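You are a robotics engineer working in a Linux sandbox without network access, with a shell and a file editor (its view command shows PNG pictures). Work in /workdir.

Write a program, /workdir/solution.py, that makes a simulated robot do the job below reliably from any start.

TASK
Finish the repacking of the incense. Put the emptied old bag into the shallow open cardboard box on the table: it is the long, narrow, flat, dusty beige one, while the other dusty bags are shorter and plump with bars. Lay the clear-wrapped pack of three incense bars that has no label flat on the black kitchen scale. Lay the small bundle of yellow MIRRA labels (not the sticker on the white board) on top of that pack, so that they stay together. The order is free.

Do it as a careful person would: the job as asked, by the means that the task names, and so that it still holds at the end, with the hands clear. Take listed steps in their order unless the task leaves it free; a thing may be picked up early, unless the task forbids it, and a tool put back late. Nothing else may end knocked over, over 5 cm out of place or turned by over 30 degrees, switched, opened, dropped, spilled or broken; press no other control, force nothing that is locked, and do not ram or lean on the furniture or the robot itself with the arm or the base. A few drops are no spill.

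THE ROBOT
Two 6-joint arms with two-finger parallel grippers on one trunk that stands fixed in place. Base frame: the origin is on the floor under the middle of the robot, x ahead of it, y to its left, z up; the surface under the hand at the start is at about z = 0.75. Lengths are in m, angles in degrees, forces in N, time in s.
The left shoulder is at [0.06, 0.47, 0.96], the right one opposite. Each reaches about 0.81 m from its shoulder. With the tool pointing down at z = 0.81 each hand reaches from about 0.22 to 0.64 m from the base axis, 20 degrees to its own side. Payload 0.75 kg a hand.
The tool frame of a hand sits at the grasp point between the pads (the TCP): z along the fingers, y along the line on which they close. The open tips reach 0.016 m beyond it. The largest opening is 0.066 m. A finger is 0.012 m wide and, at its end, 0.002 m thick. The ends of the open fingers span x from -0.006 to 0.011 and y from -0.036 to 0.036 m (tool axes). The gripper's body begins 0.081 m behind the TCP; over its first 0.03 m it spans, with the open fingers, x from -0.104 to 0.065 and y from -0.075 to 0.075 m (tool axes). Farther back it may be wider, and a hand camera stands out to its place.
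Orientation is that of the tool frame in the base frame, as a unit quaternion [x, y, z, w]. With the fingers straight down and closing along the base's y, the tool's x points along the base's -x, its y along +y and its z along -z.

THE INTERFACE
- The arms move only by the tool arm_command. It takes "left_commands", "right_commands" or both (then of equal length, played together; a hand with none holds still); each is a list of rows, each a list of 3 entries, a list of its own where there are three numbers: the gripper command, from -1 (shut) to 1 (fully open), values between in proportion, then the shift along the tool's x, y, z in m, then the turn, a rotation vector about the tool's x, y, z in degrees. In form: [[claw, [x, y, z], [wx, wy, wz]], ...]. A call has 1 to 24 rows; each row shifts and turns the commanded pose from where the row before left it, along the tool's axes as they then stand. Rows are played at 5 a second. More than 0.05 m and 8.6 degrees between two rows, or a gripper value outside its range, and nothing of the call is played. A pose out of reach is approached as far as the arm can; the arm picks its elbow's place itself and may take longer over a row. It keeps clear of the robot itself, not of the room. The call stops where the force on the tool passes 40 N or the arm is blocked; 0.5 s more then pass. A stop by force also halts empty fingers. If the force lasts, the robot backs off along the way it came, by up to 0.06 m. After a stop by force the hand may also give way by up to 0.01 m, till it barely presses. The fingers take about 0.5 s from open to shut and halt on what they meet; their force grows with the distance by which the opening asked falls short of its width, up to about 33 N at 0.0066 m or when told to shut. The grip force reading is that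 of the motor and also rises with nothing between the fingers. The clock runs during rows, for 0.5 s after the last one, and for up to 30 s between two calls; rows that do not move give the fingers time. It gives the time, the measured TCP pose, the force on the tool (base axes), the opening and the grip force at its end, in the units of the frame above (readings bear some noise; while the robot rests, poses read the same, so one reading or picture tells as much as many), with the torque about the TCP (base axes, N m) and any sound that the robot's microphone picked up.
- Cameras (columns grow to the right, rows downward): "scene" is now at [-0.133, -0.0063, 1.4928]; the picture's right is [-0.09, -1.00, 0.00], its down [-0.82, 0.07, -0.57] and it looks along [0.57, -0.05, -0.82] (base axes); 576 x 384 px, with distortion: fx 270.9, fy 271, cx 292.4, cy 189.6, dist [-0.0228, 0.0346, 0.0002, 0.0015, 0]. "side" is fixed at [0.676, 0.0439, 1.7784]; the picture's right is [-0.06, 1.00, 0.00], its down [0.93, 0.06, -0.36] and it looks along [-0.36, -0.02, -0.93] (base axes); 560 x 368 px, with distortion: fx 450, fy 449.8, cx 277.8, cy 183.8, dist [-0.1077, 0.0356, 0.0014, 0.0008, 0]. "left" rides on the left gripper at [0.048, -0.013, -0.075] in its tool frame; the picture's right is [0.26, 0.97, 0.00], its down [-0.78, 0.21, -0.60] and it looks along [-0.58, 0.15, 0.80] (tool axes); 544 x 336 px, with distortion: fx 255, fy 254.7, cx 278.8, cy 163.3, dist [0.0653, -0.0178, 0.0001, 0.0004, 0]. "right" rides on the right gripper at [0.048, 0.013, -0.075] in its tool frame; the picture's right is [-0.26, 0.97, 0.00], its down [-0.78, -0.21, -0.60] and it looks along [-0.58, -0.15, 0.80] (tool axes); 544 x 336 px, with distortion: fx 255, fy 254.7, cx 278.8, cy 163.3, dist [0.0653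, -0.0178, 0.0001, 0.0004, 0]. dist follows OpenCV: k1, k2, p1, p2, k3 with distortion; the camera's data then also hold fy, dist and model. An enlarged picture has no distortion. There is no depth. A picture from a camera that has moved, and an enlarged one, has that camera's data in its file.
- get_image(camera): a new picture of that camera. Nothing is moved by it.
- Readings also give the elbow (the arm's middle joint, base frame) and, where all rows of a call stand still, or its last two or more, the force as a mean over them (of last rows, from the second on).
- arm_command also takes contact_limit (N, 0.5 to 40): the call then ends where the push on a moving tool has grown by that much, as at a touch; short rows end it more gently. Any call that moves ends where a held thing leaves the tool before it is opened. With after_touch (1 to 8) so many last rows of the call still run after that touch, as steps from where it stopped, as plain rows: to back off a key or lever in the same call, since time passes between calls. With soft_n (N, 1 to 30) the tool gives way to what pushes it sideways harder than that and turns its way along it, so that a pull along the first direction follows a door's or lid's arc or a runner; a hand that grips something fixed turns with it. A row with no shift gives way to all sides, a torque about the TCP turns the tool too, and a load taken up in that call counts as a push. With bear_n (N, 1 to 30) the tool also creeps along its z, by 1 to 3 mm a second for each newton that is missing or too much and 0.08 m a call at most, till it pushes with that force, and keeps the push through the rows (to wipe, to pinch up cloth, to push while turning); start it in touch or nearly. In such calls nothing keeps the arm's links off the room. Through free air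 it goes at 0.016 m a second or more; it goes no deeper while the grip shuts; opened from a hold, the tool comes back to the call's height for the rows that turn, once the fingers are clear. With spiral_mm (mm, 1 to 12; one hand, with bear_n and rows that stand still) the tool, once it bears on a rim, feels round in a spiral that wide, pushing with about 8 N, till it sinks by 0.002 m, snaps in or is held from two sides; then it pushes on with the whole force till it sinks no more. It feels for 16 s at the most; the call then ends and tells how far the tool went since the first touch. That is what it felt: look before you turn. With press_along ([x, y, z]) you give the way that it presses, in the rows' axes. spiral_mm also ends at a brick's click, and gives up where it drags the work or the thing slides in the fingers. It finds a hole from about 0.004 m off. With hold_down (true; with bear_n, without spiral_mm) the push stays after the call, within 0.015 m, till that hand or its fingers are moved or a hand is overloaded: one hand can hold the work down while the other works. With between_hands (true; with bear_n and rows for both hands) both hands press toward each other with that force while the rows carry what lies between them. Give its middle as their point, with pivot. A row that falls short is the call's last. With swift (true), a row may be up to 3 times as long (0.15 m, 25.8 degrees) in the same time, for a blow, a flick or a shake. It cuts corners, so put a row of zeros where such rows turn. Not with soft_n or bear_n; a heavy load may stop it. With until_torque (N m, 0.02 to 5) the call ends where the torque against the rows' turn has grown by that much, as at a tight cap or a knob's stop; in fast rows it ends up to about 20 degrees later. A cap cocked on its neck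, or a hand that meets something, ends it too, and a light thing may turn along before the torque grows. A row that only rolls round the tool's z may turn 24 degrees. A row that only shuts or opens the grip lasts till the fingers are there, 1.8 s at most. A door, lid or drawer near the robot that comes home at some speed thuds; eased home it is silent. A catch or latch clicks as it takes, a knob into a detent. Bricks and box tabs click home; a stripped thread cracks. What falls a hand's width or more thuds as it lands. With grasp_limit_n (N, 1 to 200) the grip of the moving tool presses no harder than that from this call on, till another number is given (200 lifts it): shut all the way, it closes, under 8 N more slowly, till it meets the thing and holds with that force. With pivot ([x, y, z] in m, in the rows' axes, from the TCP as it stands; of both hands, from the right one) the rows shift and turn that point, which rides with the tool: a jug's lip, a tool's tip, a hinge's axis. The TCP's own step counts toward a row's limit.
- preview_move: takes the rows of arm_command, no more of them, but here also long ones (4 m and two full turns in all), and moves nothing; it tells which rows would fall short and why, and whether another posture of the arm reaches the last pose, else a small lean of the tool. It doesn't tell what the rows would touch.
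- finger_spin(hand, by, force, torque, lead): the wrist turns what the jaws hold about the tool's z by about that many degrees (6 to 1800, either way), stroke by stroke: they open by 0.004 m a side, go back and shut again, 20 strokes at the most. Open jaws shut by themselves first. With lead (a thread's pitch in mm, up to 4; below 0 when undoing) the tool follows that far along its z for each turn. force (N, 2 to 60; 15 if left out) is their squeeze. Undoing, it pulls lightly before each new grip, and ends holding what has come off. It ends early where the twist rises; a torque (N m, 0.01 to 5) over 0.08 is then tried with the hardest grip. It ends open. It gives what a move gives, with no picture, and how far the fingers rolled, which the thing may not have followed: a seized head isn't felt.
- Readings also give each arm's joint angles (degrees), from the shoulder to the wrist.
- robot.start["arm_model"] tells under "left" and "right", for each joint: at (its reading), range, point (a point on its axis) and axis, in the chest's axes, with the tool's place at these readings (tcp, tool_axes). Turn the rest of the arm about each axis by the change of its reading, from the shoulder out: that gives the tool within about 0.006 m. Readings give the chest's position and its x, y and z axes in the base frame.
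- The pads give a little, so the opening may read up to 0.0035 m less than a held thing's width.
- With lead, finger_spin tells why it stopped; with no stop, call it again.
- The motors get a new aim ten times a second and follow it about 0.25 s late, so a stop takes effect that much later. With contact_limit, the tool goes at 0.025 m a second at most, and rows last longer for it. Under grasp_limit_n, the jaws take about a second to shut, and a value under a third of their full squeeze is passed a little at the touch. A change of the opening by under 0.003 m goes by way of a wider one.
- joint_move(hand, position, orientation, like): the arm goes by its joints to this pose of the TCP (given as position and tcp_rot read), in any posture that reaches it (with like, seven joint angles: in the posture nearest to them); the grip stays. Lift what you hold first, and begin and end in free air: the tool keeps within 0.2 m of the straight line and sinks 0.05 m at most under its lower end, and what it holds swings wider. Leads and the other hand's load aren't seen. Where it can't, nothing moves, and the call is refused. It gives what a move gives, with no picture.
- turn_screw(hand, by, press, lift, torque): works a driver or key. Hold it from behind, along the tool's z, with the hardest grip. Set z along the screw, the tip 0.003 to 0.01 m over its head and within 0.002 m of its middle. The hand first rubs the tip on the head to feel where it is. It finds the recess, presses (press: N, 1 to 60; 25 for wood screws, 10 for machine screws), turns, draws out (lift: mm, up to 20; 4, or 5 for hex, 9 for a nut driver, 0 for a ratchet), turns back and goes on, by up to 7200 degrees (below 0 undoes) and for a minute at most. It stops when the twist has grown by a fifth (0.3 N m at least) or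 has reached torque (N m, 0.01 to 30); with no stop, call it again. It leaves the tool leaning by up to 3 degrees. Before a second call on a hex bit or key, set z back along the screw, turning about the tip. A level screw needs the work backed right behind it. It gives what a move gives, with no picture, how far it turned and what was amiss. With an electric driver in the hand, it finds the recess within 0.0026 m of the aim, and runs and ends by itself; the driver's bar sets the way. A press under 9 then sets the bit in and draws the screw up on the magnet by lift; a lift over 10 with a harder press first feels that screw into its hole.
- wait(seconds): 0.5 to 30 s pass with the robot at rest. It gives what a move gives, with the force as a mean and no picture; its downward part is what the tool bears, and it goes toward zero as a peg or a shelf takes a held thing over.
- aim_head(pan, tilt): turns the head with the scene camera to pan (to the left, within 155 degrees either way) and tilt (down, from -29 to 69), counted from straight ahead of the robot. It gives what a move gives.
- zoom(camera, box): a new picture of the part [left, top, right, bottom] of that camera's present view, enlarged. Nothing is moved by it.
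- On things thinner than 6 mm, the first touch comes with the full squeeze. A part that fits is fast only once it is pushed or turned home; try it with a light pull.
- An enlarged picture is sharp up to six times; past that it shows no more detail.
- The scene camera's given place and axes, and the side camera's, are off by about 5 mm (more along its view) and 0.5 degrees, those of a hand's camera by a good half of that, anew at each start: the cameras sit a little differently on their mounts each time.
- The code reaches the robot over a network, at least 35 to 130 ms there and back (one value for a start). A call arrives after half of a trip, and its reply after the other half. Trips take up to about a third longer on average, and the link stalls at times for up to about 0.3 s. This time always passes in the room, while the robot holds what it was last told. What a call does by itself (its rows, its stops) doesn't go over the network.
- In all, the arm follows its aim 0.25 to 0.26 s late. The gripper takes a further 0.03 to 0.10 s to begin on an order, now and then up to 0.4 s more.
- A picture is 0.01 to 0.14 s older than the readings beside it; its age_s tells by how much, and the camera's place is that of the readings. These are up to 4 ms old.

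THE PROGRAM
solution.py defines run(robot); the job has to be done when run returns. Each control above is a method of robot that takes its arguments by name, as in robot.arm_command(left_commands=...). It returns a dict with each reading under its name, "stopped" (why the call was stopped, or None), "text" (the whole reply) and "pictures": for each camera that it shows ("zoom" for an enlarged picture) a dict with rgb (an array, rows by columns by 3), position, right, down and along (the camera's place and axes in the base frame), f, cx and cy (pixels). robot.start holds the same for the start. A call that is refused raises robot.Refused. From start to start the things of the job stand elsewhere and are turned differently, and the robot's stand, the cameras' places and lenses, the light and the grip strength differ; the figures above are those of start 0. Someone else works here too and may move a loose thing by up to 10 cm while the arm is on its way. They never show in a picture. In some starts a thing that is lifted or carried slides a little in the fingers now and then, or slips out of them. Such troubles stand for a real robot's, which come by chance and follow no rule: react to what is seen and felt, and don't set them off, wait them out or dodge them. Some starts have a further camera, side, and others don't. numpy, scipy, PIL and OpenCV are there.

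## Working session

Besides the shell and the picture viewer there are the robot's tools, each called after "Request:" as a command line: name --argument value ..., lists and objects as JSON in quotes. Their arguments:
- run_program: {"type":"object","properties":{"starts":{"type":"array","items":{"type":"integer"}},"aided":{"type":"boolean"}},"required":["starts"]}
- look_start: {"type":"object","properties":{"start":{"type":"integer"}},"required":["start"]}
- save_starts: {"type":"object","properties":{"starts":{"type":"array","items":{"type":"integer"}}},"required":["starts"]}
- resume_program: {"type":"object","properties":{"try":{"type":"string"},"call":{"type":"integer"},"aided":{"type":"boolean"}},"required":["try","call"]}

Start 0 reads:
time: 0.0
left_position: [0.3264, 0.1384, 1.0408]
left_tcp_rot: [0.001, 1.0, 0.005, -0.003]
left_contact_force: [-0.7, 0.5, 0.6]
left_torque: [-0.03, -0.01, -0.01]
left_finger_gap: 0.066
left_grasp_force: 0.2
left_joint angles: [51.3, 13.5, 0.0, 75.9, 0.0, 91.3, 51.1]
left_elbow: [0.1391, 0.3689, 1.238]
right_position: [0.2728, -0.0982, 1.0682]
right_tcp_rot: [-0.001, 1.0, -0.005, -0.003]
right_contact_force: [0.1, -0.2, -0.3]
right_torque: [0.02, 0.01, 0.02]
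right_finger_gap: 0.0659
right_grasp_force: 0.0
right_joint angles: [60.2, 14.4, 0.0, 69.4, 0.0, 96.9, 60.1]
right_elbow: [0.1247, -0.3543, 1.2357]
chest position: [-0.0001, -0.0, 0.9601]
chest axes: [[1.0, 0.0, 0.0], [0.0, 1.0, 0.0], [0.0, 0.0, 1.0]]
head pan, tilt: [-4.9, 54.9]
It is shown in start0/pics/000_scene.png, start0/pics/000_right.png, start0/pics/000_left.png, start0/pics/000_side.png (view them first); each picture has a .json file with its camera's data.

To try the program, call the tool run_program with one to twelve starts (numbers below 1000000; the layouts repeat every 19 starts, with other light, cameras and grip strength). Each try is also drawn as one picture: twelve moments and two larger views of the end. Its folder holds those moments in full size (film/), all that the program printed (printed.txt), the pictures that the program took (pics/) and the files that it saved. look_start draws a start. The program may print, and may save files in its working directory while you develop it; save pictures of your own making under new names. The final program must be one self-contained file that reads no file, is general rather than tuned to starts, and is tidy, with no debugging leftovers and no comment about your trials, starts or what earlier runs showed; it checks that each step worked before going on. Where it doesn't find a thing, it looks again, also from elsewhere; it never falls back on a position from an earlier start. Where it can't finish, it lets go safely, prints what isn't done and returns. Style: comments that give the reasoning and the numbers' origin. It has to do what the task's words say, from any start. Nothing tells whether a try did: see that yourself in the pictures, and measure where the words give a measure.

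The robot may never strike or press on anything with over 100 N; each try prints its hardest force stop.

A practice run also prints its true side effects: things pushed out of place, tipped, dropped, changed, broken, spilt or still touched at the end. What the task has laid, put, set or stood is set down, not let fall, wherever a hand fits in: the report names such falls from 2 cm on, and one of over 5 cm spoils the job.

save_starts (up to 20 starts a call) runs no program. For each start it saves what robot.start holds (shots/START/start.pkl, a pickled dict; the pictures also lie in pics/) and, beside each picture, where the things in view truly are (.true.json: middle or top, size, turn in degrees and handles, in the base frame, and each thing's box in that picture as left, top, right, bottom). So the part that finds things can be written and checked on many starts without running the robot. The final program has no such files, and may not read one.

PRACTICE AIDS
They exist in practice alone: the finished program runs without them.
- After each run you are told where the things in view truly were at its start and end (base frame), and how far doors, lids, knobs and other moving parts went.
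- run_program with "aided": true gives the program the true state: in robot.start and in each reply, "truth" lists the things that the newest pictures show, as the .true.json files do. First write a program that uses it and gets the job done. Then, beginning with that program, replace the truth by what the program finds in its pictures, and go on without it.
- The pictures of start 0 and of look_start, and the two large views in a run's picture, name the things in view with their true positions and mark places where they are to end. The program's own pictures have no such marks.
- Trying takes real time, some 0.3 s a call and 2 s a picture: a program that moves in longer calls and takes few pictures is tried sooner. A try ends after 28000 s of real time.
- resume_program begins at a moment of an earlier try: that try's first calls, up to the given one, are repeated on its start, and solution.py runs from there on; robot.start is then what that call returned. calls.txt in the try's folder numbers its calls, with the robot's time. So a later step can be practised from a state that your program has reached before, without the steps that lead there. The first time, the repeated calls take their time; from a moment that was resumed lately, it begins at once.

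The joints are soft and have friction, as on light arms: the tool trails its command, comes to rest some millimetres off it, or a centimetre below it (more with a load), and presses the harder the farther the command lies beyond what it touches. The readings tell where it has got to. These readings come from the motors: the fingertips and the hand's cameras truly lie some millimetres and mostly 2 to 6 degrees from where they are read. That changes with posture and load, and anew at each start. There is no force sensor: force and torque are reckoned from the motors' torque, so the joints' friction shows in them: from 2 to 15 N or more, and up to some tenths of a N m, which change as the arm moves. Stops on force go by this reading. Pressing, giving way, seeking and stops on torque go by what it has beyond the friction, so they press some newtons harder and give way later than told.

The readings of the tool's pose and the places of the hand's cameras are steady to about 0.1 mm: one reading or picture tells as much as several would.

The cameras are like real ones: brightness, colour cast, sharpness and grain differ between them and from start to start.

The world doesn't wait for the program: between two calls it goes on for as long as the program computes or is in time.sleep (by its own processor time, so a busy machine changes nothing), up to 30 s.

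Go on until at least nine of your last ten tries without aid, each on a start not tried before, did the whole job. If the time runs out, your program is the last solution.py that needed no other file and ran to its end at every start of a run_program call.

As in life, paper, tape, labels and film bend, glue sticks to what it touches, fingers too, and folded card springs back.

```bash
cd /workdir; ls -laR . | head -50; cat start0/pics/*.json; nproc; free -g; python3 -V; pip list 2>/dev/null
```

```text
.:
total 16
drwxr-xr-x  4 agent agent 4096 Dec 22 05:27 .
drwxr-xr-x 22 root  root  4096 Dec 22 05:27 ..
drwxr-xr-x  2 agent agent 4096 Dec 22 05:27 pics
drwxr-xr-x  3 agent agent 4096 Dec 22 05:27 start0

./pics:
total 8
drwxr-xr-x 2 agent agent 4096 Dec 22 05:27 .
drwxr-xr-x 4 agent agent 4096 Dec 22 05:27 ..

./start0:
total 12
drwxr-xr-x 3 agent agent 4096 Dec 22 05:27 .
drwxr-xr-x 4 agent agent 4096 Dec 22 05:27 ..
drwxr-xr-x 2 agent agent 4096 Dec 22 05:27 pics

./start0/pics:
total 1036
drwxr-xr-x 2 agent agent   4096 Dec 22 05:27 .
drwxr-xr-x 3 agent agent   4096 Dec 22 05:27 ..
-rw-r--r-- 1 agent agent    274 Jan  1  1970 000_left.json
-rw-r--r-- 1 agent agent 235248 Jan  1  1970 000_left.png
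-rw-r--r-- 1 agent agent    276 Jan  1  1970 000_right.json
-rw-r--r-- 1 agent agent 241110 Jan  1  1970 000_right.png
-rw-r--r-- 1 agent agent    278 Jan  1  1970 000_scene.json
-rw-r--r-- 1 agent agent 283701 Jan  1  1970 000_scene.png
-rw-r--r-- 1 agent agent    271 Jan  1  1970 000_side.json
-rw-r--r-- 1 agent agent 269201 Jan  1  1970 000_side.png
{"position": [0.2795, 0.1252, 1.116], "right": [-0.2536, 0.9672, 0.013], "down": [0.7806, 0.1967, 0.5933], "along": [0.5713, 0.1606, -0.8049], "f": 255.0, "cx": 278.8, "cy": 163.3, "fy": 254.7, "dist": [0.0653, -0.0178, 0.0001, 0.0004, 0], "model": "radial", "age_s": 0.093}{"position": [0.2248, -0.0852, 1.1429], "right": [0.2555, 0.9667, -0.011], "down": [0.779, -0.1991, 0.5945], "along": [0.5725, -0.1605, -0.804], "f": 255.0, "cx": 278.8, "cy": 163.3, "fy": 254.7, "dist": [0.0653, -0.0178, 0.0001, 0.0004, 0], "model": "radial", "age_s": 0.092}{"position": [-0.133, -0.0063, 1.4928], "right": [-0.0854, -0.9963, 0.0], "down": [-0.8154, 0.0699, -0.5747], "along": [0.5726, -0.0491, -0.8184], "f": 270.9, "cx": 292.4, "cy": 189.6, "fy": 271.0, "dist": [-0.0228, 0.0346, 0.0002, 0.0015, 0], "model": "radial", "age_s": 0.079}{"position": [0.676, 0.0439, 1.7784], "right": [-0.0633, 0.998, 0.0], "down": [0.9302, 0.059, -0.3624], "along": [-0.3616, -0.023, -0.932], "f": 450.0, "cx": 277.8, "cy": 183.8, "fy": 449.8, "dist": [-0.1077, 0.0356, 0.0014, 0.0008, 0], "model": "radial", "age_s": 0.088}2
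               total        used        free      shared  buff/cache   available
Mem:               3           0           3           0           0           3
Swap:              0           0           0
Python 3.13.15
```

View /workdir/start0/pics/000_scene.png

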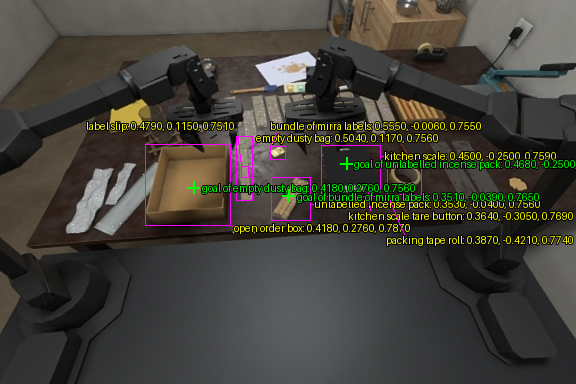

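View /workdir/start0/pics/000_side.png

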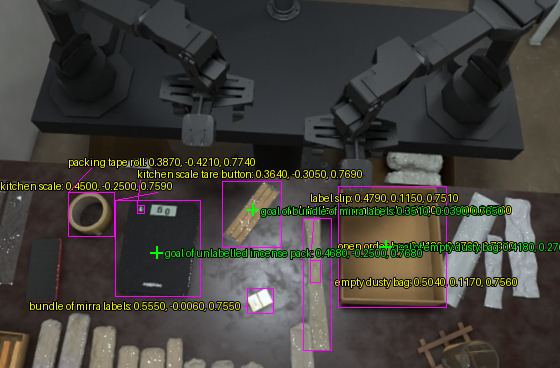

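View /workdir/start0/pics/000_left.png

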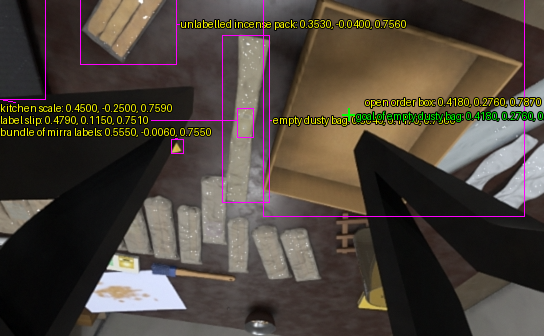

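View /workdir/start0/pics/000_right.png

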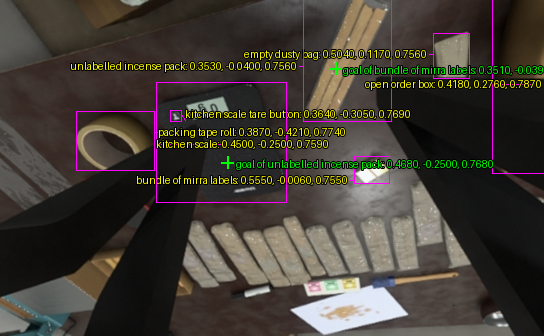

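Request:
save_starts --starts '[0,1,2,3,4,5,6,7,8,9,10,11,12,13,14,15,16,17,18]'

```text
shots/0: start.pkl, pics/000_scene.true.json, pics/000_right.true.json, pics/000_left.true.json, pics/000_side.true.json
shots/1: start.pkl, pics/000_scene.true.json, pics/000_right.true.json, pics/000_left.true.json, pics/000_side.true.json
shots/2: start.pkl, pics/000_scene.true.json, pics/000_right.true.json, pics/000_left.true.json, pics/000_side.true.json
shots/3: start.pkl, pics/000_scene.true.json, pics/000_right.true.json, pics/000_left.true.json, pics/000_side.true.json
shots/4: start.pkl, pics/000_scene.true.json, pics/000_right.true.json, pics/000_left.true.json, pics/000_side.true.json
shots/5: start.pkl, pics/000_scene.true.json, pics/000_right.true.json, pics/000_left.true.json, pics/000_side.true.json
shots/6: start.pkl, pics/000_scene.true.json, pics/000_right.true.json, pics/000_left.true.json, pics/000_side.true.json
shots/7: start.pkl, pics/000_scene.true.json, pics/000_right.true.json, pics/000_left.true.json, pics/000_side.true.json
shots/8: start.pkl, pics/000_scene.true.json, pics/000_right.true.json, pics/000_left.true.json, pics/000_side.true.json
shots/9: start.pkl, pics/000_scene.true.json, pics/000_right.true.json, pics/000_left.true.json, pics/000_side.true.json
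shots/10: start.pkl, pics/000_scene.true.json, pics/000_right.true.json, pics/000_left.true.json, pics/000_side.true.json
shots/11: start.pkl, pics/000_scene.true.json, pics/000_right.true.json, pics/000_left.true.json, pics/000_side.true.json
shots/12: start.pkl, pics/000_scene.true.json, pics/000_right.true.json, pics/000_left.true.json, pics/000_side.true.json
shots/13: start.pkl, pics/000_scene.true.json, pics/000_right.true.json, pics/000_left.true.json, pics/000_side.true.json
shots/14: start.pkl, pics/000_scene.true.json, pics/000_right.true.json, pics/000_left.true.json, pics/000_side.true.json
shots/15: start.pkl, pics/000_scene.true.json, pics/000_right.true.json, pics/000_left.true.json, pics/000_side.true.json
shots/16: start.pkl, pics/000_scene.true.json, pics/000_right.true.json, pics/000_left.true.json, pics/000_side.true.json
shots/17: start.pkl, pics/000_scene.true.json, pics/000_right.true.json, pics/000_left.true.json, pics/000_side.true.json
shots/18: start.pkl, pics/000_scene.true.json, pics/000_right.true.json, pics/000_left.true.json, pics/000_side.true.json
```

```bash
cd /workdir; ls -R shots | head -40; ls pics | head -30; python3 -c "
import numpy, scipy, cv2, PIL; print(numpy.__version__, scipy.__version__, cv2.__version__, PIL.__version__)"; python3 -c "import matplotlib"; python3 -c "import torch"; python3 -c "import sklearn"; which gcc g++ cc
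```

```text
shots:
0
1
10
11
12
13
14
15
16
17
18
2
3
4
5
6
7
8
9

shots/0:
pics
start.pkl

shots/0/pics:
000_left.json
000_left.png
000_left.true.json
000_right.json
000_right.png
000_right.true.json
000_scene.json
000_scene.png
000_scene.true.json
000_side.json
000_side.png
000_side.true.json

shots/1:
2.3.5 1.16.1 4.12.0 12.3.0Traceback (most recent call last):
  File "<string>", line 1, in <module>
    import matplotlib
ModuleNotFoundError: No module named 'matplotlib'
Traceback (most recent call last):
  File "<string>", line 1, in <module>
    import torch
ModuleNotFoundError: No module named 'torch'
Traceback (most recent call last):
  File "<string>", line 1, in <module>
    import sklearn
ModuleNotFoundError: No module named 'sklearn'
which: no gcc in (/usr/local/sbin:/usr/local/bin:/usr/sbin:/usr/bin:/sbin:/bin)
which: no g++ in (/usr/local/sbin:/usr/local/bin:/usr/sbin:/usr/bin:/sbin:/bin)
which: no cc in (/usr/local/sbin:/usr/local/bin:/usr/sbin:/usr/bin:/sbin:/bin)
```

```bash
cd /workdir; cat shots/0/pics/000_side.true.json; echo; python3 -c "
import pickle
s=pickle.load(open('shots/0/start.pkl','rb'))
for k,v in s.items():
    if k=='pictures':
        for c,p in v.items(): print(c,{a:(b if a!='rgb' else b.shape) for a,b in p.items()})
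    else: print(k,repr(v))
"
```

```text
{"time_s": 0.0, "things": [{"name": "empty dusty bag", "centre": [0.504, 0.117, 0.756], "corners": [[0.654, 0.107, 0.753], [0.65, 0.154, 0.753], [0.351, 0.123, 0.752], [0.356, 0.081, 0.752]], "top_z": 0.765, "box": [303, 218, 331, 350]}, {"name": "order box", "top": [0.418, 0.276, 0.756], "size": [0.206, 0.246], "yaw": -89.0}, {"name": "unlabelled incense pack", "centre": [0.353, -0.04, 0.756], "size": [0.049, 0.166, 0.012], "yaw": 58.0, "tilt": 0, "foot_top_z": [0.75, 0.762], "box": [222, 181, 281, 247]}, {"name": "kitchen scale pan", "top": [0.468, -0.25, 0.768], "size": [0.146, 0.14], "yaw": -90.0}, {"name": "bundle of mirra labels", "centre": [0.555, -0.006, 0.755], "size": [0.034, 0.048, 0.011], "yaw": 30.0, "tilt": 0, "foot_top_z": [0.75, 0.761], "box": [247, 288, 273, 313]}, {"name": "open order box", "centre": [0.418, 0.276, 0.787], "size": [0.22, 0.26, 0.07], "yaw": -89.0, "tilt": 1, "foot_top_z": [0.75, 0.825], "box": [338, 186, 446, 307]}, {"name": "label slip", "centre": [0.479, 0.115, 0.751], "corners": [[0.504, 0.107, 0.751], [0.502, 0.128, 0.751], [0.455, 0.124, 0.751], [0.456, 0.103, 0.751]], "top_z": 0.751, "own_corners": [[0.455, 0.124, 0.751], [0.456, 0.103, 0.751], [0.504, 0.107, 0.751], [0.502, 0.128, 0.751]], "lies_open": 1.0, "box": [310, 260, 320, 282]}, {"name": "kitchen scale tare button", "centre": [0.364, -0.305, 0.769], "handles": [[0.364, -0.305, 0.771]], "moves": "slides", "axis": [0.0, 0.0, -1.0], "now": -0.0, "shut_open": [0.0, 0.002], "box": [137, 205, 144, 213]}, {"name": "kitchen scale", "centre": [0.45, -0.25, 0.759], "size": [0.17, 0.22, 0.018], "yaw": -90.0, "tilt": 0, "foot_top_z": [0.75, 0.768], "box": [115, 200, 200, 296]}, {"name": "packing tape roll", "centre": [0.387, -0.421, 0.774], "size":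 [0.095, 0.094, 0.048], "yaw": -90.0, "tilt": 0, "foot_top_z": [0.75, 0.798], "box": [68, 192, 114, 236]}]}
stopped None
text 'time: 0.0\nleft_position: [0.3264, 0.1384, 1.0408]\nleft_tcp_rot: [0.001, 1.0, 0.005, -0.003]\nleft_contact_force: [-0.7, 0.5, 0.6]\nleft_torque: [-0.03, -0.01, -0.01]\nleft_finger_gap: 0.066\nleft_grasp_force: 0.2\nleft_joint angles: [51.3, 13.5, 0.0, 75.9, 0.0, 91.3, 51.1]\nleft_elbow: [0.1391, 0.3689, 1.238]\nright_position: [0.2728, -0.0982, 1.0682]\nright_tcp_rot: [-0.001, 1.0, -0.005, -0.003]\nright_contact_force: [0.1, -0.2, -0.3]\nright_torque: [0.02, 0.01, 0.02]\nright_finger_gap: 0.0659\nright_grasp_force: 0.0\nright_joint angles: [60.2, 14.4, 0.0, 69.4, 0.0, 96.9, 60.1]\nright_elbow: [0.1247, -0.3543, 1.2357]\nchest position: [-0.0001, -0.0, 0.9601]\nchest axes: [[1.0, 0.0, 0.0], [0.0, 1.0, 0.0], [0.0, 0.0, 1.0]]\nhead pan, tilt: [-4.9, 54.9]'
time 0.0
left_position [0.3264, 0.1384, 1.0408]
left_tcp_rot [0.001, 1.0, 0.005, -0.003]
left_contact_force [-0.7, 0.5, 0.6]
left_torque [-0.03, -0.01, -0.01]
left_finger_gap 0.066
left_grasp_force 0.2
left_joint angles [51.3, 13.5, 0.0, 75.9, 0.0, 91.3, 51.1]
left_elbow [0.1391, 0.3689, 1.238]
right_position [0.2728, -0.0982, 1.0682]
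right_tcp_rot [-0.001, 1.0, -0.005, -0.003]
right_contact_force [0.1, -0.2, -0.3]
right_torque [0.02, 0.01, 0.02]
right_finger_gap 0.0659
right_grasp_force 0.0
right_joint angles [60.2, 14.4, 0.0, 69.4, 0.0, 96.9, 60.1]
right_elbow [0.1247, -0.3543, 1.2357]
chest position [-0.0001, -0.0, 0.9601]
chest axes [[1.0, 0.0, 0.0], [0.0, 1.0, 0.0], [0.0, 0.0, 1.0]]
head pan, tilt [-4.9, 54.9]
scene {'position': array([-0.133 , -0.0063,  1.4928]), 'right': array([-0.0854, -0.9963,  0.    ]), 'down': array([-0.8154,  0.0699, -0.5747]), 'along': array([ 0.5726, -0.0491, -0.8184]), 'f': 270.9, 'cx': 292.4, 'cy': 189.6, 'fy': 271.0, 'dist': array([-0.0228,  0.0346,  0.0002,  0.0015,  0.    ]), 'model': 'radial', 'age_s': 0.079, 'rgb': (384, 576, 3)}
right {'position': array([ 0.2248, -0.0852,  1.1429]), 'right': array([ 0.2555,  0.9667, -0.011 ]), 'down': array([ 0.779 , -0.1991,  0.5945]), 'along': array([ 0.5725, -0.1605, -0.804 ]), 'f': 255.0, 'cx': 278.8, 'cy': 163.3, 'fy': 254.7, 'dist': array([ 0.0653, -0.0178,  0.0001,  0.0004,  0.    ]), 'model': 'radial', 'age_s': 0.092, 'rgb': (336, 544, 3)}
left {'position': array([0.2795, 0.1252, 1.116 ]), 'right': array([-0.2536,  0.9672,  0.013 ]), 'down': array([0.7806, 0.1967, 0.5933]), 'along': array([ 0.5713,  0.1606, -0.8049]), 'f': 255.0, 'cx': 278.8, 'cy': 163.3, 'fy': 254.7, 'dist': array([ 0.0653, -0.0178,  0.0001,  0.0004,  0.    ]), 'model': 'radial', 'age_s': 0.093, 'rgb': (336, 544, 3)}
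side {'position': array([0.676 , 0.0439, 1.7784]), 'right': array([-0.0633,  0.998 ,  0.    ]), 'down': array([ 0.9302,  0.059 , -0.3624]), 'along': array([-0.3616, -0.023 , -0.932 ]), 'f': 450.0, 'cx': 277.8, 'cy': 183.8, 'fy': 449.8, 'dist': array([-0.1077,  0.0356,  0.0014,  0.0008,  0.    ]), 'model': 'radial', 'age_s': 0.088, 'rgb': (368, 560, 3)}
arm_model {'left': {'at': [51.25, 13.52, 0.0, 75.93, -0.04, 91.34, 51.14], 'range': [[-175.0, 175.0], [-104.0, 70.0], [0.0, 0.0], [2.0, 178.0], [-175.0, 175.0], [-105.0, 126.0], [-175.0, 175.0]], 'point': [[0.06, 0.47, -0.0481], [0.06, 0.47, 0.0], [0.06, 0.47, 0.0], [0.1401, 0.3701, 0.2778], [0.2653, 0.2142, 0.2797], [0.3279, 0.1362, 0.2806], [0.3271, 0.1374, 0.1759]], 'axis': [[0.0, 0.0, -1.0], [0.7799, 0.6259, 0.0], [0.0, 0.0, 0.0], [0.7799, 0.6259, 0.0], [-0.6259, 0.7799, -0.0096], [0.7799, 0.6259, 0.0007], [0.0081, -0.0113, 0.9999]], 'slides': [False, False, False, False, False, False, False], 'tcp': [0.3264, 0.1384, 0.0809], 'tool_axes': [[-1.0, 0.0011, 0.0073], [0.0012, 0.9999, 0.0113], [-0.0073, 0.0113, -0.9999]]}, 'right': {'at': [60.22, 14.42, 0.0, 69.41, 0.01, 96.85, 60.06], 'range': [[-175.0, 175.0], [-104.0, 70.0], [0.0, 0.0], [2.0, 178.0], [-175.0, 175.0], [-105.0, 126.0], [-175.0, 175.0]], 'point': [[0.06, -0.47, -0.048], [0.06, -0.47, 0.0], [0.06, -0.47, 0.0], [0.1258, -0.3551, 0.2757], [0.2245, -0.1825, 0.2972], [0.2739, -0.0962, 0.308], [0.2733, -0.0973, 0.2032]], 'axis': [[0.0, 0.0, 1.0], [-0.8679, 0.4967, 0.0], [0.0, 0.0, 0.0], [-0.8679, 0.4967, 0.0], [0.4938, 0.8629, 0.1074], [-0.8679, 0.4967, 0.0002], [-0.0061, -0.0103, -0.9999]], 'slides': [False, False, False, False, False, False, False], 'tcp': [0.2728, -0.0983, 0.1082], 'tool_axes': [[-1.0, -0.0019, 0.0054], [-0.002, 0.9999, -0.0103], [-0.0053, -0.0103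, -0.9999]]}}
```

```bash
cd /workdir; mkdir -p dev; cat > dev/list.py <<'E'
import json,glob,pickle,sys
for s in range(19):
    T={}
    for f in glob.glob(f'shots/{s}/pics/*.true.json'):
        d=json.load(open(f))
        items=d if isinstance(d,list) else d.get('things',d)
        for it in items:
            T[it['name']]=it
    st=pickle.load(open(f'shots/{s}/start.pkl','rb'))
    print(s,st['left_position'],st['right_position'],list(st['pictures']))
    for k,v in sorted(T.items()):
        print('   ',{a:b for a,b in v.items() if a!='box'})
E
python3 dev/list.py | head -120
```

```text
0 [0.3264, 0.1384, 1.0408] [0.2728, -0.0982, 1.0682] ['scene', 'right', 'left', 'side']
    {'name': 'bundle of mirra labels', 'centre': [0.555, -0.006, 0.755], 'size': [0.034, 0.048, 0.011], 'yaw': 30.0, 'tilt': 0, 'foot_top_z': [0.75, 0.761]}
    {'name': 'empty dusty bag', 'centre': [0.504, 0.117, 0.756], 'corners': [[0.654, 0.107, 0.753], [0.65, 0.154, 0.753], [0.351, 0.123, 0.752], [0.356, 0.081, 0.752]], 'top_z': 0.765}
    {'name': 'kitchen scale', 'centre': [0.45, -0.25, 0.759], 'size': [0.17, 0.22, 0.018], 'yaw': -90.0, 'tilt': 0, 'foot_top_z': [0.75, 0.768]}
    {'name': 'kitchen scale pan', 'top': [0.468, -0.25, 0.768], 'size': [0.146, 0.14], 'yaw': -90.0}
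    {'name': 'kitchen scale tare button', 'centre': [0.364, -0.305, 0.769], 'handles': [[0.364, -0.305, 0.771]], 'moves': 'slides', 'axis': [0.0, 0.0, -1.0], 'now': -0.0, 'shut_open': [0.0, 0.002]}
    {'name': 'label slip', 'centre': [0.479, 0.115, 0.751], 'corners': [[0.504, 0.107, 0.751], [0.502, 0.128, 0.751], [0.455, 0.124, 0.751], [0.456, 0.103, 0.751]], 'top_z': 0.751, 'own_corners': [[0.455, 0.124, 0.751], [0.456, 0.103, 0.751], [0.504, 0.107, 0.751], [0.502, 0.128, 0.751]], 'lies_open': 1.0}
    {'name': 'open order box', 'centre': [0.418, 0.276, 0.787], 'size': [0.22, 0.26, 0.07], 'yaw': -89.0, 'tilt': 1, 'foot_top_z': [0.75, 0.825]}
    {'name': 'order box', 'top': [0.418, 0.276, 0.756], 'size': [0.206, 0.246], 'yaw': -89.0}
    {'name': 'packing tape roll', 'centre': [0.387, -0.421, 0.774], 'size': [0.095, 0.094, 0.048], 'yaw': -90.0, 'tilt': 0, 'foot_top_z': [0.75, 0.798]}
    {'name': 'unlabelled incense pack', 'centre': [0.353, -0.04, 0.756], 'size': [0.049, 0.166, 0.012], 'yaw': 58.0, 'tilt': 0, 'foot_top_z': [0.75, 0.762]}
1 [0.3373, 0.1086, 1.0055] [0.3638, -0.2066, 1.0523] ['scene', 'right', 'left', 'side']
    {'name': 'bundle of mirra labels', 'centre': [0.474, 0.001, 0.755], 'size': [0.034, 0.048, 0.011], 'yaw': 24.0, 'tilt': 0, 'foot_top_z': [0.75, 0.761]}
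    {'name': 'dusty pino bag', 'centre': [0.705, 0.049, 0.757], 'corners': [[0.81, 0.035, 0.751], [0.803, 0.091, 0.752], [0.598, 0.054, 0.756], [0.606, 0.016, 0.757]], 'top_z': 0.768}
    {'name': 'empty dusty bag', 'centre': [0.504, 0.066, 0.756], 'corners': [[0.654, 0.057, 0.753], [0.65, 0.104, 0.753], [0.351, 0.073, 0.752], [0.356, 0.031, 0.752]], 'top_z': 0.765}
    {'name': 'kitchen scale', 'centre': [0.45, -0.3, 0.759], 'size': [0.17, 0.22, 0.018], 'yaw': -90.0, 'tilt': 0, 'foot_top_z': [0.75, 0.768]}
    {'name': 'kitchen scale pan', 'top': [0.468, -0.3, 0.768], 'size': [0.146, 0.14], 'yaw': -90.0}
    {'name': 'kitchen scale tare button', 'centre': [0.364, -0.355, 0.769], 'handles': [[0.364, -0.355, 0.771]], 'moves': 'slides', 'axis': [0.0, 0.0, -1.0], 'now': -0.0, 'shut_open': [0.0, 0.002]}
    {'name': 'label slip', 'centre': [0.479, 0.065, 0.751], 'corners': [[0.504, 0.057, 0.751], [0.502, 0.077, 0.751], [0.455, 0.074, 0.751], [0.456, 0.053, 0.751]], 'top_z': 0.751, 'own_corners': [[0.455, 0.074, 0.751], [0.456, 0.053, 0.751], [0.504, 0.057, 0.751], [0.502, 0.077, 0.751]], 'lies_open': 1.0}
    {'name': 'new cellophane bag', 'centre': [0.399, 0.427, 0.755], 'corners': [[0.528, 0.403, 0.755], [0.293, 0.513, 0.755], [0.265, 0.454, 0.755], [0.5, 0.344, 0.755]], 'top_z': 0.756}
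    {'name': 'open order box', 'centre': [0.418, 0.226, 0.787], 'size': [0.22, 0.26, 0.07], 'yaw': -89.0, 'tilt': 1, 'foot_top_z': [0.75, 0.825]}
    {'name': 'order box', 'top': [0.418, 0.226, 0.756], 'size': [0.206, 0.246], 'yaw': -89.0}
    {'name': 'packing tape roll', 'centre': [0.387, -0.471, 0.774], 'size': [0.095, 0.094, 0.048], 'yaw': -90.0, 'tilt': 0, 'foot_top_z': [0.75, 0.798]}
    {'name': 'pino incense bar', 'centre': [0.695, 0.039, 0.756], 'size': [0.015, 0.165, 0.012], 'yaw': -82.0, 'tilt': 0, 'foot_top_z': [0.75, 0.762]}
    {'name': 'sealed bundle of cellophane bags', 'centre': [0.404, 0.421, 0.752], 'corners': [[0.547, 0.387, 0.753], [0.294, 0.518, 0.753], [0.262, 0.456, 0.753], [0.514, 0.324, 0.752]], 'top_z': 0.753, 'own_corners': [[0.294, 0.518, 0.753], [0.262, 0.456, 0.753], [0.514, 0.324, 0.752], [0.547, 0.387, 0.753]], 'lies_open': 1.0}
    {'name': 'unlabelled incense pack', 'centre': [0.436, -0.121, 0.756], 'size': [0.049, 0.166, 0.012], 'yaw': 84.0, 'tilt': 0, 'foot_top_z': [0.75, 0.762]}
2 [0.2797, 0.0783, 1.0794] [0.2632, -0.1209, 1.0728] ['scene', 'right', 'left', 'side']
    {'name': 'bundle of mirra labels', 'centre': [0.502, 0.008, 0.755], 'size': [0.034, 0.048, 0.011], 'yaw': -103.0, 'tilt': 0, 'foot_top_z': [0.75, 0.761]}
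    {'name': 'empty dusty bag', 'centre': [0.504, 0.067, 0.756], 'corners': [[0.654, 0.057, 0.753], [0.65, 0.104, 0.753], [0.351, 0.073, 0.752], [0.356, 0.031, 0.752]], 'top_z': 0.765}
    {'name': 'kitchen scale', 'centre': [0.45, -0.3, 0.759], 'size': [0.17, 0.22, 0.018], 'yaw': -90.0, 'tilt': 0, 'foot_top_z': [0.75, 0.768]}
    {'name': 'kitchen scale pan', 'top': [0.468, -0.3, 0.768], 'size': [0.146, 0.14], 'yaw': -90.0}
    {'name': 'kitchen scale tare button', 'centre': [0.364, -0.355, 0.769], 'handles': [[0.364, -0.355, 0.771]], 'moves': 'slides', 'axis': [0.0, 0.0, -1.0], 'now': -0.0, 'shut_open': [0.0, 0.002]}
    {'name': 'label slip', 'centre': [0.479, 0.065, 0.751], 'corners': [[0.504, 0.057, 0.751], [0.502, 0.078, 0.751], [0.455, 0.074, 0.751], [0.456, 0.053, 0.751]], 'top_z': 0.751, 'own_corners': [[0.455, 0.074, 0.751], [0.456, 0.053, 0.751], [0.504, 0.057, 0.751], [0.502, 0.078, 0.751]], 'lies_open': 1.0}
    {'name': 'open order box', 'centre': [0.418, 0.226, 0.787], 'size': [0.22, 0.26, 0.07], 'yaw': -89.0, 'tilt': 1, 'foot_top_z': [0.75, 0.825]}
    {'name': 'order box', 'top': [0.418, 0.226, 0.756], 'size': [0.206, 0.246], 'yaw': -89.0}
    {'name': 'unlabelled incense pack', 'centre': [0.474, -0.092, 0.756], 'size': [0.049, 0.166, 0.012], 'yaw': -91.0, 'tilt': 0, 'foot_top_z': [0.75, 0.762]}
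3 [0.3271, 0.136, 1.0548] [0.3661, -0.2005, 1.006] ['scene', 'right', 'left', 'side']
    {'name': 'bundle of mirra labels', 'centre': [0.52, -0.014, 0.755], 'size': [0.034, 0.048, 0.011], 'yaw': -54.0, 'tilt': 0, 'foot_top_z': [0.75, 0.761]}
    {'name': 'empty dusty bag', 'centre': [0.504, 0.067, 0.756], 'corners': [[0.654, 0.057, 0.753], [0.65, 0.104, 0.753], [0.351, 0.073, 0.752], [0.356, 0.031, 0.752]], 'top_z': 0.765}
    {'name': 'kitchen scale', 'centre': [0.45, -0.3, 0.759], 'size': [0.17, 0.22, 0.018], 'yaw': -90.0, 'tilt': 0, 'foot_top_z': [0.75, 0.768]}
    {'name': 'kitchen scale pan', 'top': [0.468, -0.3, 0.768], 'size': [0.146, 0.14], 'yaw': -90.0}
    {'name': 'kitchen scale tare button', 'centre': [0.364, -0.355, 0.769], 'handles': [[0.364, -0.355, 0.771]], 'moves': 'slides', 'axis': [0.0, 0.0, -1.0], 'now': -0.0, 'shut_open': [0.0, 0.002]}
    {'name': 'label slip', 'centre': [0.479, 0.065, 0.751], 'corners': [[0.504, 0.057, 0.751], [0.502, 0.078, 0.751], [0.455, 0.074, 0.751], [0.456, 0.053, 0.751]], 'top_z': 0.751, 'own_corners': [[0.455, 0.074, 0.751], [0.456, 0.053, 0.751], [0.504, 0.057, 0.751], [0.502, 0.078, 0.751]], 'lies_open': 1.0}
    {'name': 'new cellophane bag', 'centre': [0.399, 0.427, 0.755], 'corners': [[0.528, 0.403, 0.755], [0.293, 0.513, 0.755], [0.265, 0.454, 0.755], [0.5, 0.344, 0.755]], 'top_z': 0.756}
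    {'name': 'open order box', 'centre': [0.418, 0.226, 0.787], 'size': [0.22, 0.26, 0.07], 'yaw': -89.0, 'tilt': 1, 'foot_top_z': [0.75, 0.825]}
    {'name': 'order box', 'top': [0.418, 0.226, 0.756], 'size': [0.206, 0.246], 'yaw': -89.0}
    {'name': 'packing tape roll', 'centre': [0.387, -0.471, 0.774], 'size': [0.095, 0.094, 0.048], 'yaw': -90.0, 'tilt': 0, 'foot_top_z': [0.75, 0.798]}
    {'name': 'sealed bundle of cellophane bags', 'centre': [0.404, 0.421, 0.752], 'corners': [[0.547, 0.387, 0.753], [0.294, 0.518, 0.753], [0.261, 0.456, 0.753], [0.514, 0.325, 0.752]], 'top_z': 0.753, 'own_corners': [[0.294, 0.518, 0.753], [0.261, 0.456, 0.753], [0.514, 0.325, 0.752], [0.547, 0.387, 0.753]], 'lies_open': 1.0}
    {'name': 'unlabelled incense pack', 'centre': [0.358, -0.106, 0.756], 'size': [0.049, 0.166, 0.012], 'yaw': 160.0, 'tilt': 0, 'foot_top_z': [0.75, 0.762]}
4 [0.3454, 0.0789, 1.0054] [0.2956, -0.1959, 1.1018] ['scene', 'right', 'left', 'side']
    {'name': 'bundle of mirra labels', 'centre': [0.513, -0.093, 0.755], 'size': [0.034, 0.048, 0.011], 'yaw': 91.0, 'tilt': 0, 'foot_top_z': [0.75, 0.761]}
    {'name': 'dusty pino bag', 'centre': [0.705, 0.049, 0.757], 'corners': [[0.81, 0.035, 0.751], [0.803, 0.091, 0.752], [0.598, 0.054, 0.756], [0.606, 0.016, 0.757]], 'top_z': 0.768}
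    {'name': 'empty dusty bag', 'centre': [0.504, 0.066, 0.756], 'corners': [[0.654, 0.057, 0.753], [0.65, 0.104, 0.753], [0.351, 0.073, 0.752], [0.356, 0.031, 0.752]], 'top_z': 0.765}
    {'name': 'kitchen scale', 'centre': [0.45, -0.3, 0.759], 'size': [0.17, 0.22, 0.018], 'yaw': -90.0, 'tilt': 0, 'foot_top_z': [0.75, 0.768]}
    {'name': 'kitchen scale pan', 'top': [0.468, -0.3, 0.768], 'size': [0.146, 0.14], 'yaw': -90.0}
    {'name': 'kitchen scale tare button', 'centre': [0.364, -0.355, 0.769], 'handles': [[0.364, -0.355, 0.771]], 'moves': 'slides', 'axis': [0.0, 0.0, -1.0], 'now': -0.0, 'shut_open': [0.0, 0.002]}
    {'name': 'label slip', 'centre': [0.479, 0.065, 0.751], 'corners': [[0.504, 0.057, 0.751], [0.502, 0.077, 0.751], [0.455, 0.074, 0.751], [0.456, 0.053, 0.751]], 'top_z': 0.751, 'own_corners': [[0.455, 0.074, 0.751], [0.456, 0.053, 0.751], [0.504, 0.057, 0.751], [0.502, 0.077, 0.751]], 'lies_open': 1.0}
    {'name': 'new cellophane bag', 'centre': [0.399, 0.427, 0.755], 'corners': [[0.528, 0.403, 0.755], [0.293, 0.513, 0.755], [0.265, 0.454, 0.755], [0.5, 0.344, 0.755]], 'top_z': 0.756}
    {'name': 'open order box', 'centre': [0.418, 0.226, 0.787], 'size': [0.22, 0.26, 0.07], 'yaw': -89.0, 'tilt': 1, 'foot_top_z': [0.75, 0.825]}
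    {'name': 'order box', 'top': [0.418, 0.226, 0.756], 'size': [0.206, 0.246], 'yaw': -89.0}
    {'name': 'packing tape roll', 'centre': [0.387, -0.471, 0.774], 'size': [0.095, 0.094, 0.048], 'yaw': -90.0, 'tilt': 0, 'foot_top_z': [0.75, 0.798]}
    {'name': 'pino incense bar', 'centre': [0.695, 0.039, 0.756], 'size': [0.015, 0.165, 0.012], 'yaw': -82.0, 'tilt': 0, 'foot_top_z': [0.75, 0.762]}
    {'name': 'sealed bundle of cellophane bags', 'centre': [0.404, 0.421, 0.752], 'corners': [[0.547, 0.387, 0.753], [0.294, 0.518, 0.753], [0.262, 0.456, 0.753], [0.514, 0.324, 0.752]], 'top_z': 0.753, 'own_corners': [[0.294, 0.518, 0.753], [0.262, 0.456, 0.753], [0.514, 0.324, 0.752], [0.547, 0.387, 0.753]], 'lies_open': 1.0}
    {'name': 'unlabelled incense pack', 'centre': [0.351, -0.067, 0.756], 'size': [0.049, 0.166, 0.012], 'yaw': 65.0, 'tilt': 0, 'foot_top_z': [0.75, 0.762]}
5 [0.3452, 0.0776, 1.0047] [0.3787, -0.2306, 1.0414] ['scene', 'right', 'left', 'side']
    {'name': 'bundle of mirra labels', 'centre': [0.626, -0.117, 0.755], 'size': [0.034, 0.048, 0.011], 'yaw': -89.0, 'tilt': 0, 'foot_top_z': [0.75, 0.761]}
    {'name': 'dusty pino bag', 'centre': [0.705, 0.049, 0.757], 'corners': [[0.81, 0.035, 0.751], [0.803, 0.091, 0.752], [0.598, 0.054, 0.756], [0.606, 0.016, 0.757]], 'top_z': 0.768}
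    {'name': 'empty dusty bag', 'centre': [0.504, 0.066, 0.756], 'corners': [[0.654, 0.057, 0.753], [0.65, 0.104, 0.753], [0.351, 0.073, 0.752], [0.356, 0.031, 0.752]], 'top_z': 0.765}
    {'name': 'kitchen scale', 'centre': [0.45, -0.3, 0.759], 'size': [0.17, 0.22, 0.018], 'yaw': -90.0, 'tilt': 0, 'foot_top_z': [0.75, 0.768]}
    {'name': 'kitchen scale pan', 'top': [0.468, -0.3, 0.768], 'size': [0.146, 0.14], 'yaw': -90.0}
    {'name': 'kitchen scale tare button', 'centre': [0.364, -0.355, 0.769], 'handles': [[0.364, -0.355, 0.771]], 'moves': 'slides', 'axis': [0.0, 0.0, -1.0], 'now': -0.0, 'shut_open': [0.0, 0.002]}
    {'name': 'label slip', 'centre': [0.479, 0.065, 0.751], 'corners': [[0.504, 0.057, 0.751], [0.502, 0.077, 0.751], [0.455, 0.074, 0.751], [0.456, 0.053, 0.751]], 'top_z': 0.751, 'own_corners': [[0.455, 0.074, 0.751], [0.456, 0.053, 0.751], [0.504, 0.057, 0.751], [0.502, 0.077, 0.751]], 'lies_open': 1.0}
    {'name': 'new cellophane bag', 'centre': [0.399, 0.427, 0.755], 'corners': [[0.528, 0.403, 0.755], [0.293, 0.513, 0.755], [0.265, 0.454, 0.755], [0.5, 0.344, 0.755]], 'top_z': 0.756}
    {'name': 'open order box', 'centre': [0.418, 0.226, 0.787], 'size': [0.22, 0.26, 0.07], 'yaw': -89.0, 'tilt': 1, 'foot_top_z': [0.75, 0.825]}
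    {'name': 'order box', 'top': [0.418, 0.226, 0.756], 'size': [0.206, 0.246], 'yaw': -89.0}
    {'name': 'packing tape roll', 'centre': [0.387, -0.471, 0.774], 'size': [0.095, 0.094, 0.048], 'yaw': -90.0, 'tilt': 0, 'foot_top_z': [0.75, 0.798]}
    {'name': 'pino incense bar', 'centre': [0.695, 0.039, 0.756], 'size': [0.015, 0.165, 0.012], 'yaw': -82.0, 'tilt': 0, 'foot_top_z': [0.75, 0.762]}
    {'name': 'sealed bundle of cellophane bags', 'centre': [0.404, 0.421, 0.752], 'corners': [[0.547, 0.387, 0.753], [0.294, 0.518, 0.753], [0.262, 0.456, 0.753], [0.514, 0.324, 0.752]], 'top_z': 0.753, 'own_corners': [[0.294, 0.518, 0.753], [0.262, 0.456, 0.753], [0.514, 0.324, 0.752], [0.547, 0.387, 0.753]], 'lies_open': 1.0}
    {'name': 'unlabelled incense pack', 'centre': [0.36, -0.135, 0.756], 'size': [0.049, 0.166, 0.012], 'yaw': 94.0, 'tilt': 0, 'foot_top_z': [0.75, 0.762]}
6 [0.3307, 0.1282, 1.0055] [0.306, -0.1789, 1.0855] ['scene', 'right', 'left', 'side']
    {'name': 'bundle of mirra labels', 'centre': [0.561, -0.073, 0.755], 'size': [0.034, 0.048, 0.011], 'yaw': -55.0, 'tilt': 0, 'foot_top_z': [0.75, 0.761]}
    {'name': 'crumpled empty bag', 'centre': [0.459, 0.482, 0.757], 'corners': [[0.544, 0.492, 0.758], [0.375, 0.511, 0.753], [0.37, 0.474, 0.756], [0.539, 0.451, 0.756]], 'top_z': 0.766}
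    {'name': 'dark brown glass tumbler', 'centre': [0.66, 0.375, 0.825], 'size': [0.076, 0.074, 0.125], 'yaw': -90.0, 'tilt': 0, 'foot_top_z': [0.762, 0.887]}
    {'name': 'empty dusty bag', 'centre': [0.504, 0.066, 0.756], 'corners': [[0.654, 0.057, 0.753], [0.65, 0.104, 0.753], [0.351, 0.073, 0.752], [0.356, 0.031, 0.752]], 'top_z': 0.765}
    {'name': 'kitchen scale', 'centre': [0.45, -0.3, 0.759], 'size': [0.17, 0.22, 0.018], 'yaw': -90.0, 'tilt': 0, 'foot_top_z': [0.75, 0.768]}
    {'name': 'kitchen scale pan', 'top': [0.468, -0.3, 0.768], 'size': [0.146, 0.14], 'yaw': -90.0}
    {'name': 'kitchen scale tare button', 'centre': [0.364, -0.355, 0.769], 'handles': [[0.364, -0.355, 0.771]], 'moves': 'slides', 'axis': [0.0, 0.0, -1.0], 'now': -0.0, 'shut_open': [0.0, 0.002]}
    {'name': 'label slip', 'centre': [0.479, 0.065, 0.751], 'corners': [[0.504, 0.057, 0.751], [0.502, 0.077, 0.751], [0.455, 0.074, 0.751], [0.456, 0.053, 0.751]], 'top_z': 0.751, 'own_corners': [[0.455, 0.074, 0.751], [0.456, 0.053, 0.751], [0.504, 0.057, 0.751], [0.502, 0.077, 0.751]], 'lies_open': 1.0}
    {'name': 'new cellophane bag', 'centre': [0.399, 0.427, 0.755], 'corners': [[0.528, 0.403, 0.755], [0.293, 0.513, 0.755], [0.265, 0.454, 0.755], [0.5, 0.344, 0.755]], 'top_z': 0.756}
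    {'name': 'open order box', 'centre': [0.418, 0.226, 0.787], 'size': [0.22, 0.26, 0.07], 'yaw': -89.0, 'tilt': 1, 'foot_top_z': [0.75, 0.825]}
    {'name': 'order box', 'top': [0.418, 0.226, 0.756], 'size': [0.206, 0.246], 'yaw': -89.0}
    {'name': 'packing tape roll', 'centre': [0.387, -0.471, 0.774], 'size': [0.095, 0.094, 0.048], 'yaw': -90.0, 'tilt': 0, 'foot_top_z': [0.75, 0.798]}
    {'name': 'pino incense bar', 'centre': [0.695, 0.039, 0.756], 'size': [0.015, 0.165, 0.012], 'yaw': -82.0, 'tilt': 0, 'foot_top_z': [0.75, 0.762]}
    {'name': 'sealed bundle of cellophane bags', 'centre': [0.404, 0.421, 0.752], 'corners': [[0.547, 0.387, 0.753], [0.294, 0.518, 0.753], [0.262, 0.456, 0.753], [0.514, 0.324, 0.752]], 'top_z': 0.753, 'own_corners': [[0.294, 0.518, 0.753], [0.262, 0.456, 0.753], [0.514, 0.324, 0.752], [0.547, 0.387, 0.753]], 'lies_open': 1.0}
    {'name': 'unlabelled incense pack', 'centre': [0.384, -0.078, 0.756], 'size': [0.049, 0.166, 0.012], 'yaw': 66.0, 'tilt': 0, 'foot_top_z': [0.75, 0.762]}
7 [0.3248, 0.1409, 1.0054] [0.3223, -0.1457, 1.0061] ['scene', 'right', 'left', 'side']
    {'name': 'bundle of mirra labels', 'centre': [0.545, -0.071, 0.755], 'size': [0.034, 0.048, 0.011], 'yaw': 111.0, 'tilt': 0, 'foot_top_z': [0.75, 0.761]}
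    {'name': 'crumpled empty bag', 'centre': [0.459, 0.482, 0.757], 'corners': [[0.544, 0.492, 0.758], [0.375, 0.511, 0.753], [0.37, 0.474, 0.756], [0.539, 0.451, 0.756]], 'top_z': 0.766}
    {'name': 'dark brown glass tumbler', 'centre': [0.66, 0.375, 0.825], 'size': [0.076, 0.074, 0.125], 'yaw': -90.0, 'tilt': 0, 'foot_top_z': [0.762, 0.887]}
    {'name': 'empty dusty bag', 'centre': [0.504, 0.066, 0.756], 'corners': [[0.654, 0.057, 0.753], [0.65, 0.104, 0.753], [0.351, 0.073, 0.752], [0.356, 0.031, 0.752]], 'top_z': 0.765}
    {'name': 'kitchen scale', 'centre': [0.45, -0.3, 0.759], 'size': [0.17, 0.22, 0.018], 'yaw': -90.0, 'tilt': 0, 'foot_top_z': [0.75, 0.768]}
    {'name': 'kitchen scale pan', 'top': [0.468, -0.3, 0.768], 'size': [0.146, 0.14], 'yaw': -90.0}
    {'name': 'kitchen scale tare button', 'centre': [0.364, -0.355, 0.769], 'handles': [[0.364, -0.355, 0.771]], 'moves': 'slides', 'axis': [0.0, 0.0, -1.0], 'now': -0.0, 'shut_open': [0.0, 0.002]}
    {'name': 'label slip', 'centre': [0.479, 0.065, 0.751], 'corners': [[0.504, 0.057, 0.751], [0.502, 0.077, 0.751], [0.455, 0.074, 0.751], [0.456, 0.053, 0.751]], 'top_z': 0.751, 'own_corners': [[0.455, 0.074, 0.751], [0.456, 0.053, 0.751], [0.504, 0.057, 0.751], [0.502, 0.077, 0.751]], 'lies_open': 1.0}
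    {'name': 'new cellophane bag', 'centre': [0.399, 0.427, 0.755], 'corners': [[0.528, 0.403, 0.755], [0.293, 0.513, 0.755], [0.265, 0.454, 0.755], [0.5, 0.344, 0.755]], 'top_z': 0.756}
    {'name': 'open order box', 'centre': [0.418, 0.226, 0.787], 'size': [0.22, 0.26, 0.07], 'yaw': -89.0, 'tilt': 1, 'foot_top_z': [0.75, 0.825]}
    {'name': 'order box', 'top': [0.418, 0.226, 0.756], 'size': [0.206, 0.246], 'yaw': -89.0}
    {'name': 'packing tape roll', 'centre': [0.387, -0.471, 0.774], 'size': [0.095, 0.094, 0.048], 'yaw': -90.0, 'tilt': 0, 'foot_top_z': [0.75, 0.798]}
    {'name': 'sealed bundle of cellophane bags', 'centre': [0.404, 0.421, 0.752], 'corners': [[0.547, 0.387, 0.753], [0.294, 0.518, 0.753], [0.262, 0.456, 0.753], [0.514, 0.324, 0.752]], 'top_z': 0.753, 'own_corners': [[0.294, 0.518, 0.753], [0.262, 0.456, 0.753], [0.514, 0.324, 0.752], [0.547, 0.387, 0.753]], 'lies_open': 1.0}
    {'name': 'unlabelled incense pack', 'centre': [0.403, -0.077, 0.756], 'size': [0.049, 0.166, 0.012], 'yaw': -54.0, 'tilt': 0, 'foot_top_z': [0.75, 0.762]}
8 [0.3704, 0.1945, 1.0359] [0.3366, -0.1087, 1.0259] ['scene', 'right', 'left', 'side']
    {'name': 'bundle of mirra labels', 'centre': [0.46, 0.035, 0.755], 'size': [0.034, 0.048, 0.011], 'yaw': -143.0, 'tilt': 0, 'foot_top_z': [0.75, 0.761]}
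    {'name': 'dark brown glass tumbler', 'centre': [0.66, 0.425, 0.825], 'size': [0.076, 0.074, 0.125], 'yaw': -90.0, 'tilt': 0, 'foot_top_z': [0.762, 0.887]}
    {'name': 'dusty pino bag', 'centre': [0.705, 0.099, 0.757], 'corners': [[0.81, 0.085, 0.751], [0.803, 0.141, 0.752], [0.598, 0.104, 0.756], [0.606, 0.066, 0.757]], 'top_z': 0.768}
    {'name': 'empty dusty bag', 'centre': [0.504, 0.116, 0.756], 'corners': [[0.654, 0.107, 0.753], [0.65, 0.154, 0.753], [0.351, 0.123, 0.752], [0.356, 0.081, 0.752]], 'top_z': 0.765}
    {'name': 'kitchen scale', 'centre': [0.45, -0.25, 0.759], 'size': [0.17, 0.22, 0.018], 'yaw': -90.0, 'tilt': 0, 'foot_top_z': [0.75, 0.768]}
    {'name': 'kitchen scale pan', 'top': [0.468, -0.25, 0.768], 'size': [0.146, 0.14], 'yaw': -90.0}
    {'name': 'kitchen scale tare button', 'centre': [0.364, -0.305, 0.769], 'handles': [[0.364, -0.305, 0.771]], 'moves': 'slides', 'axis': [0.0, 0.0, -1.0], 'now': -0.0, 'shut_open': [0.0, 0.002]}
    {'name': 'label slip', 'centre': [0.479, 0.115, 0.751], 'corners': [[0.504, 0.107, 0.751], [0.502, 0.127, 0.751], [0.455, 0.124, 0.751], [0.456, 0.103, 0.751]], 'top_z': 0.751, 'own_corners': [[0.455, 0.124, 0.751], [0.456, 0.103, 0.751], [0.504, 0.107, 0.751], [0.502, 0.127, 0.751]], 'lies_open': 1.0}
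    {'name': 'new cellophane bag', 'centre': [0.399, 0.477, 0.755], 'corners': [[0.528, 0.453, 0.755], [0.293, 0.563, 0.755], [0.265, 0.504, 0.755], [0.5, 0.394, 0.755]], 'top_z': 0.756}Traceback (most recent call last):
  File "/workdir/dev/list.py", line 12, in <module>
    print('   ',{a:b for a,b in v.items() if a!='box'})
    ~~~~~^^^^^^^^^^^^^^^^^^^^^^^^^^^^^^^^^^^^^^^^^^^^^^
BrokenPipeError: [Errno 32] Broken pipe
```

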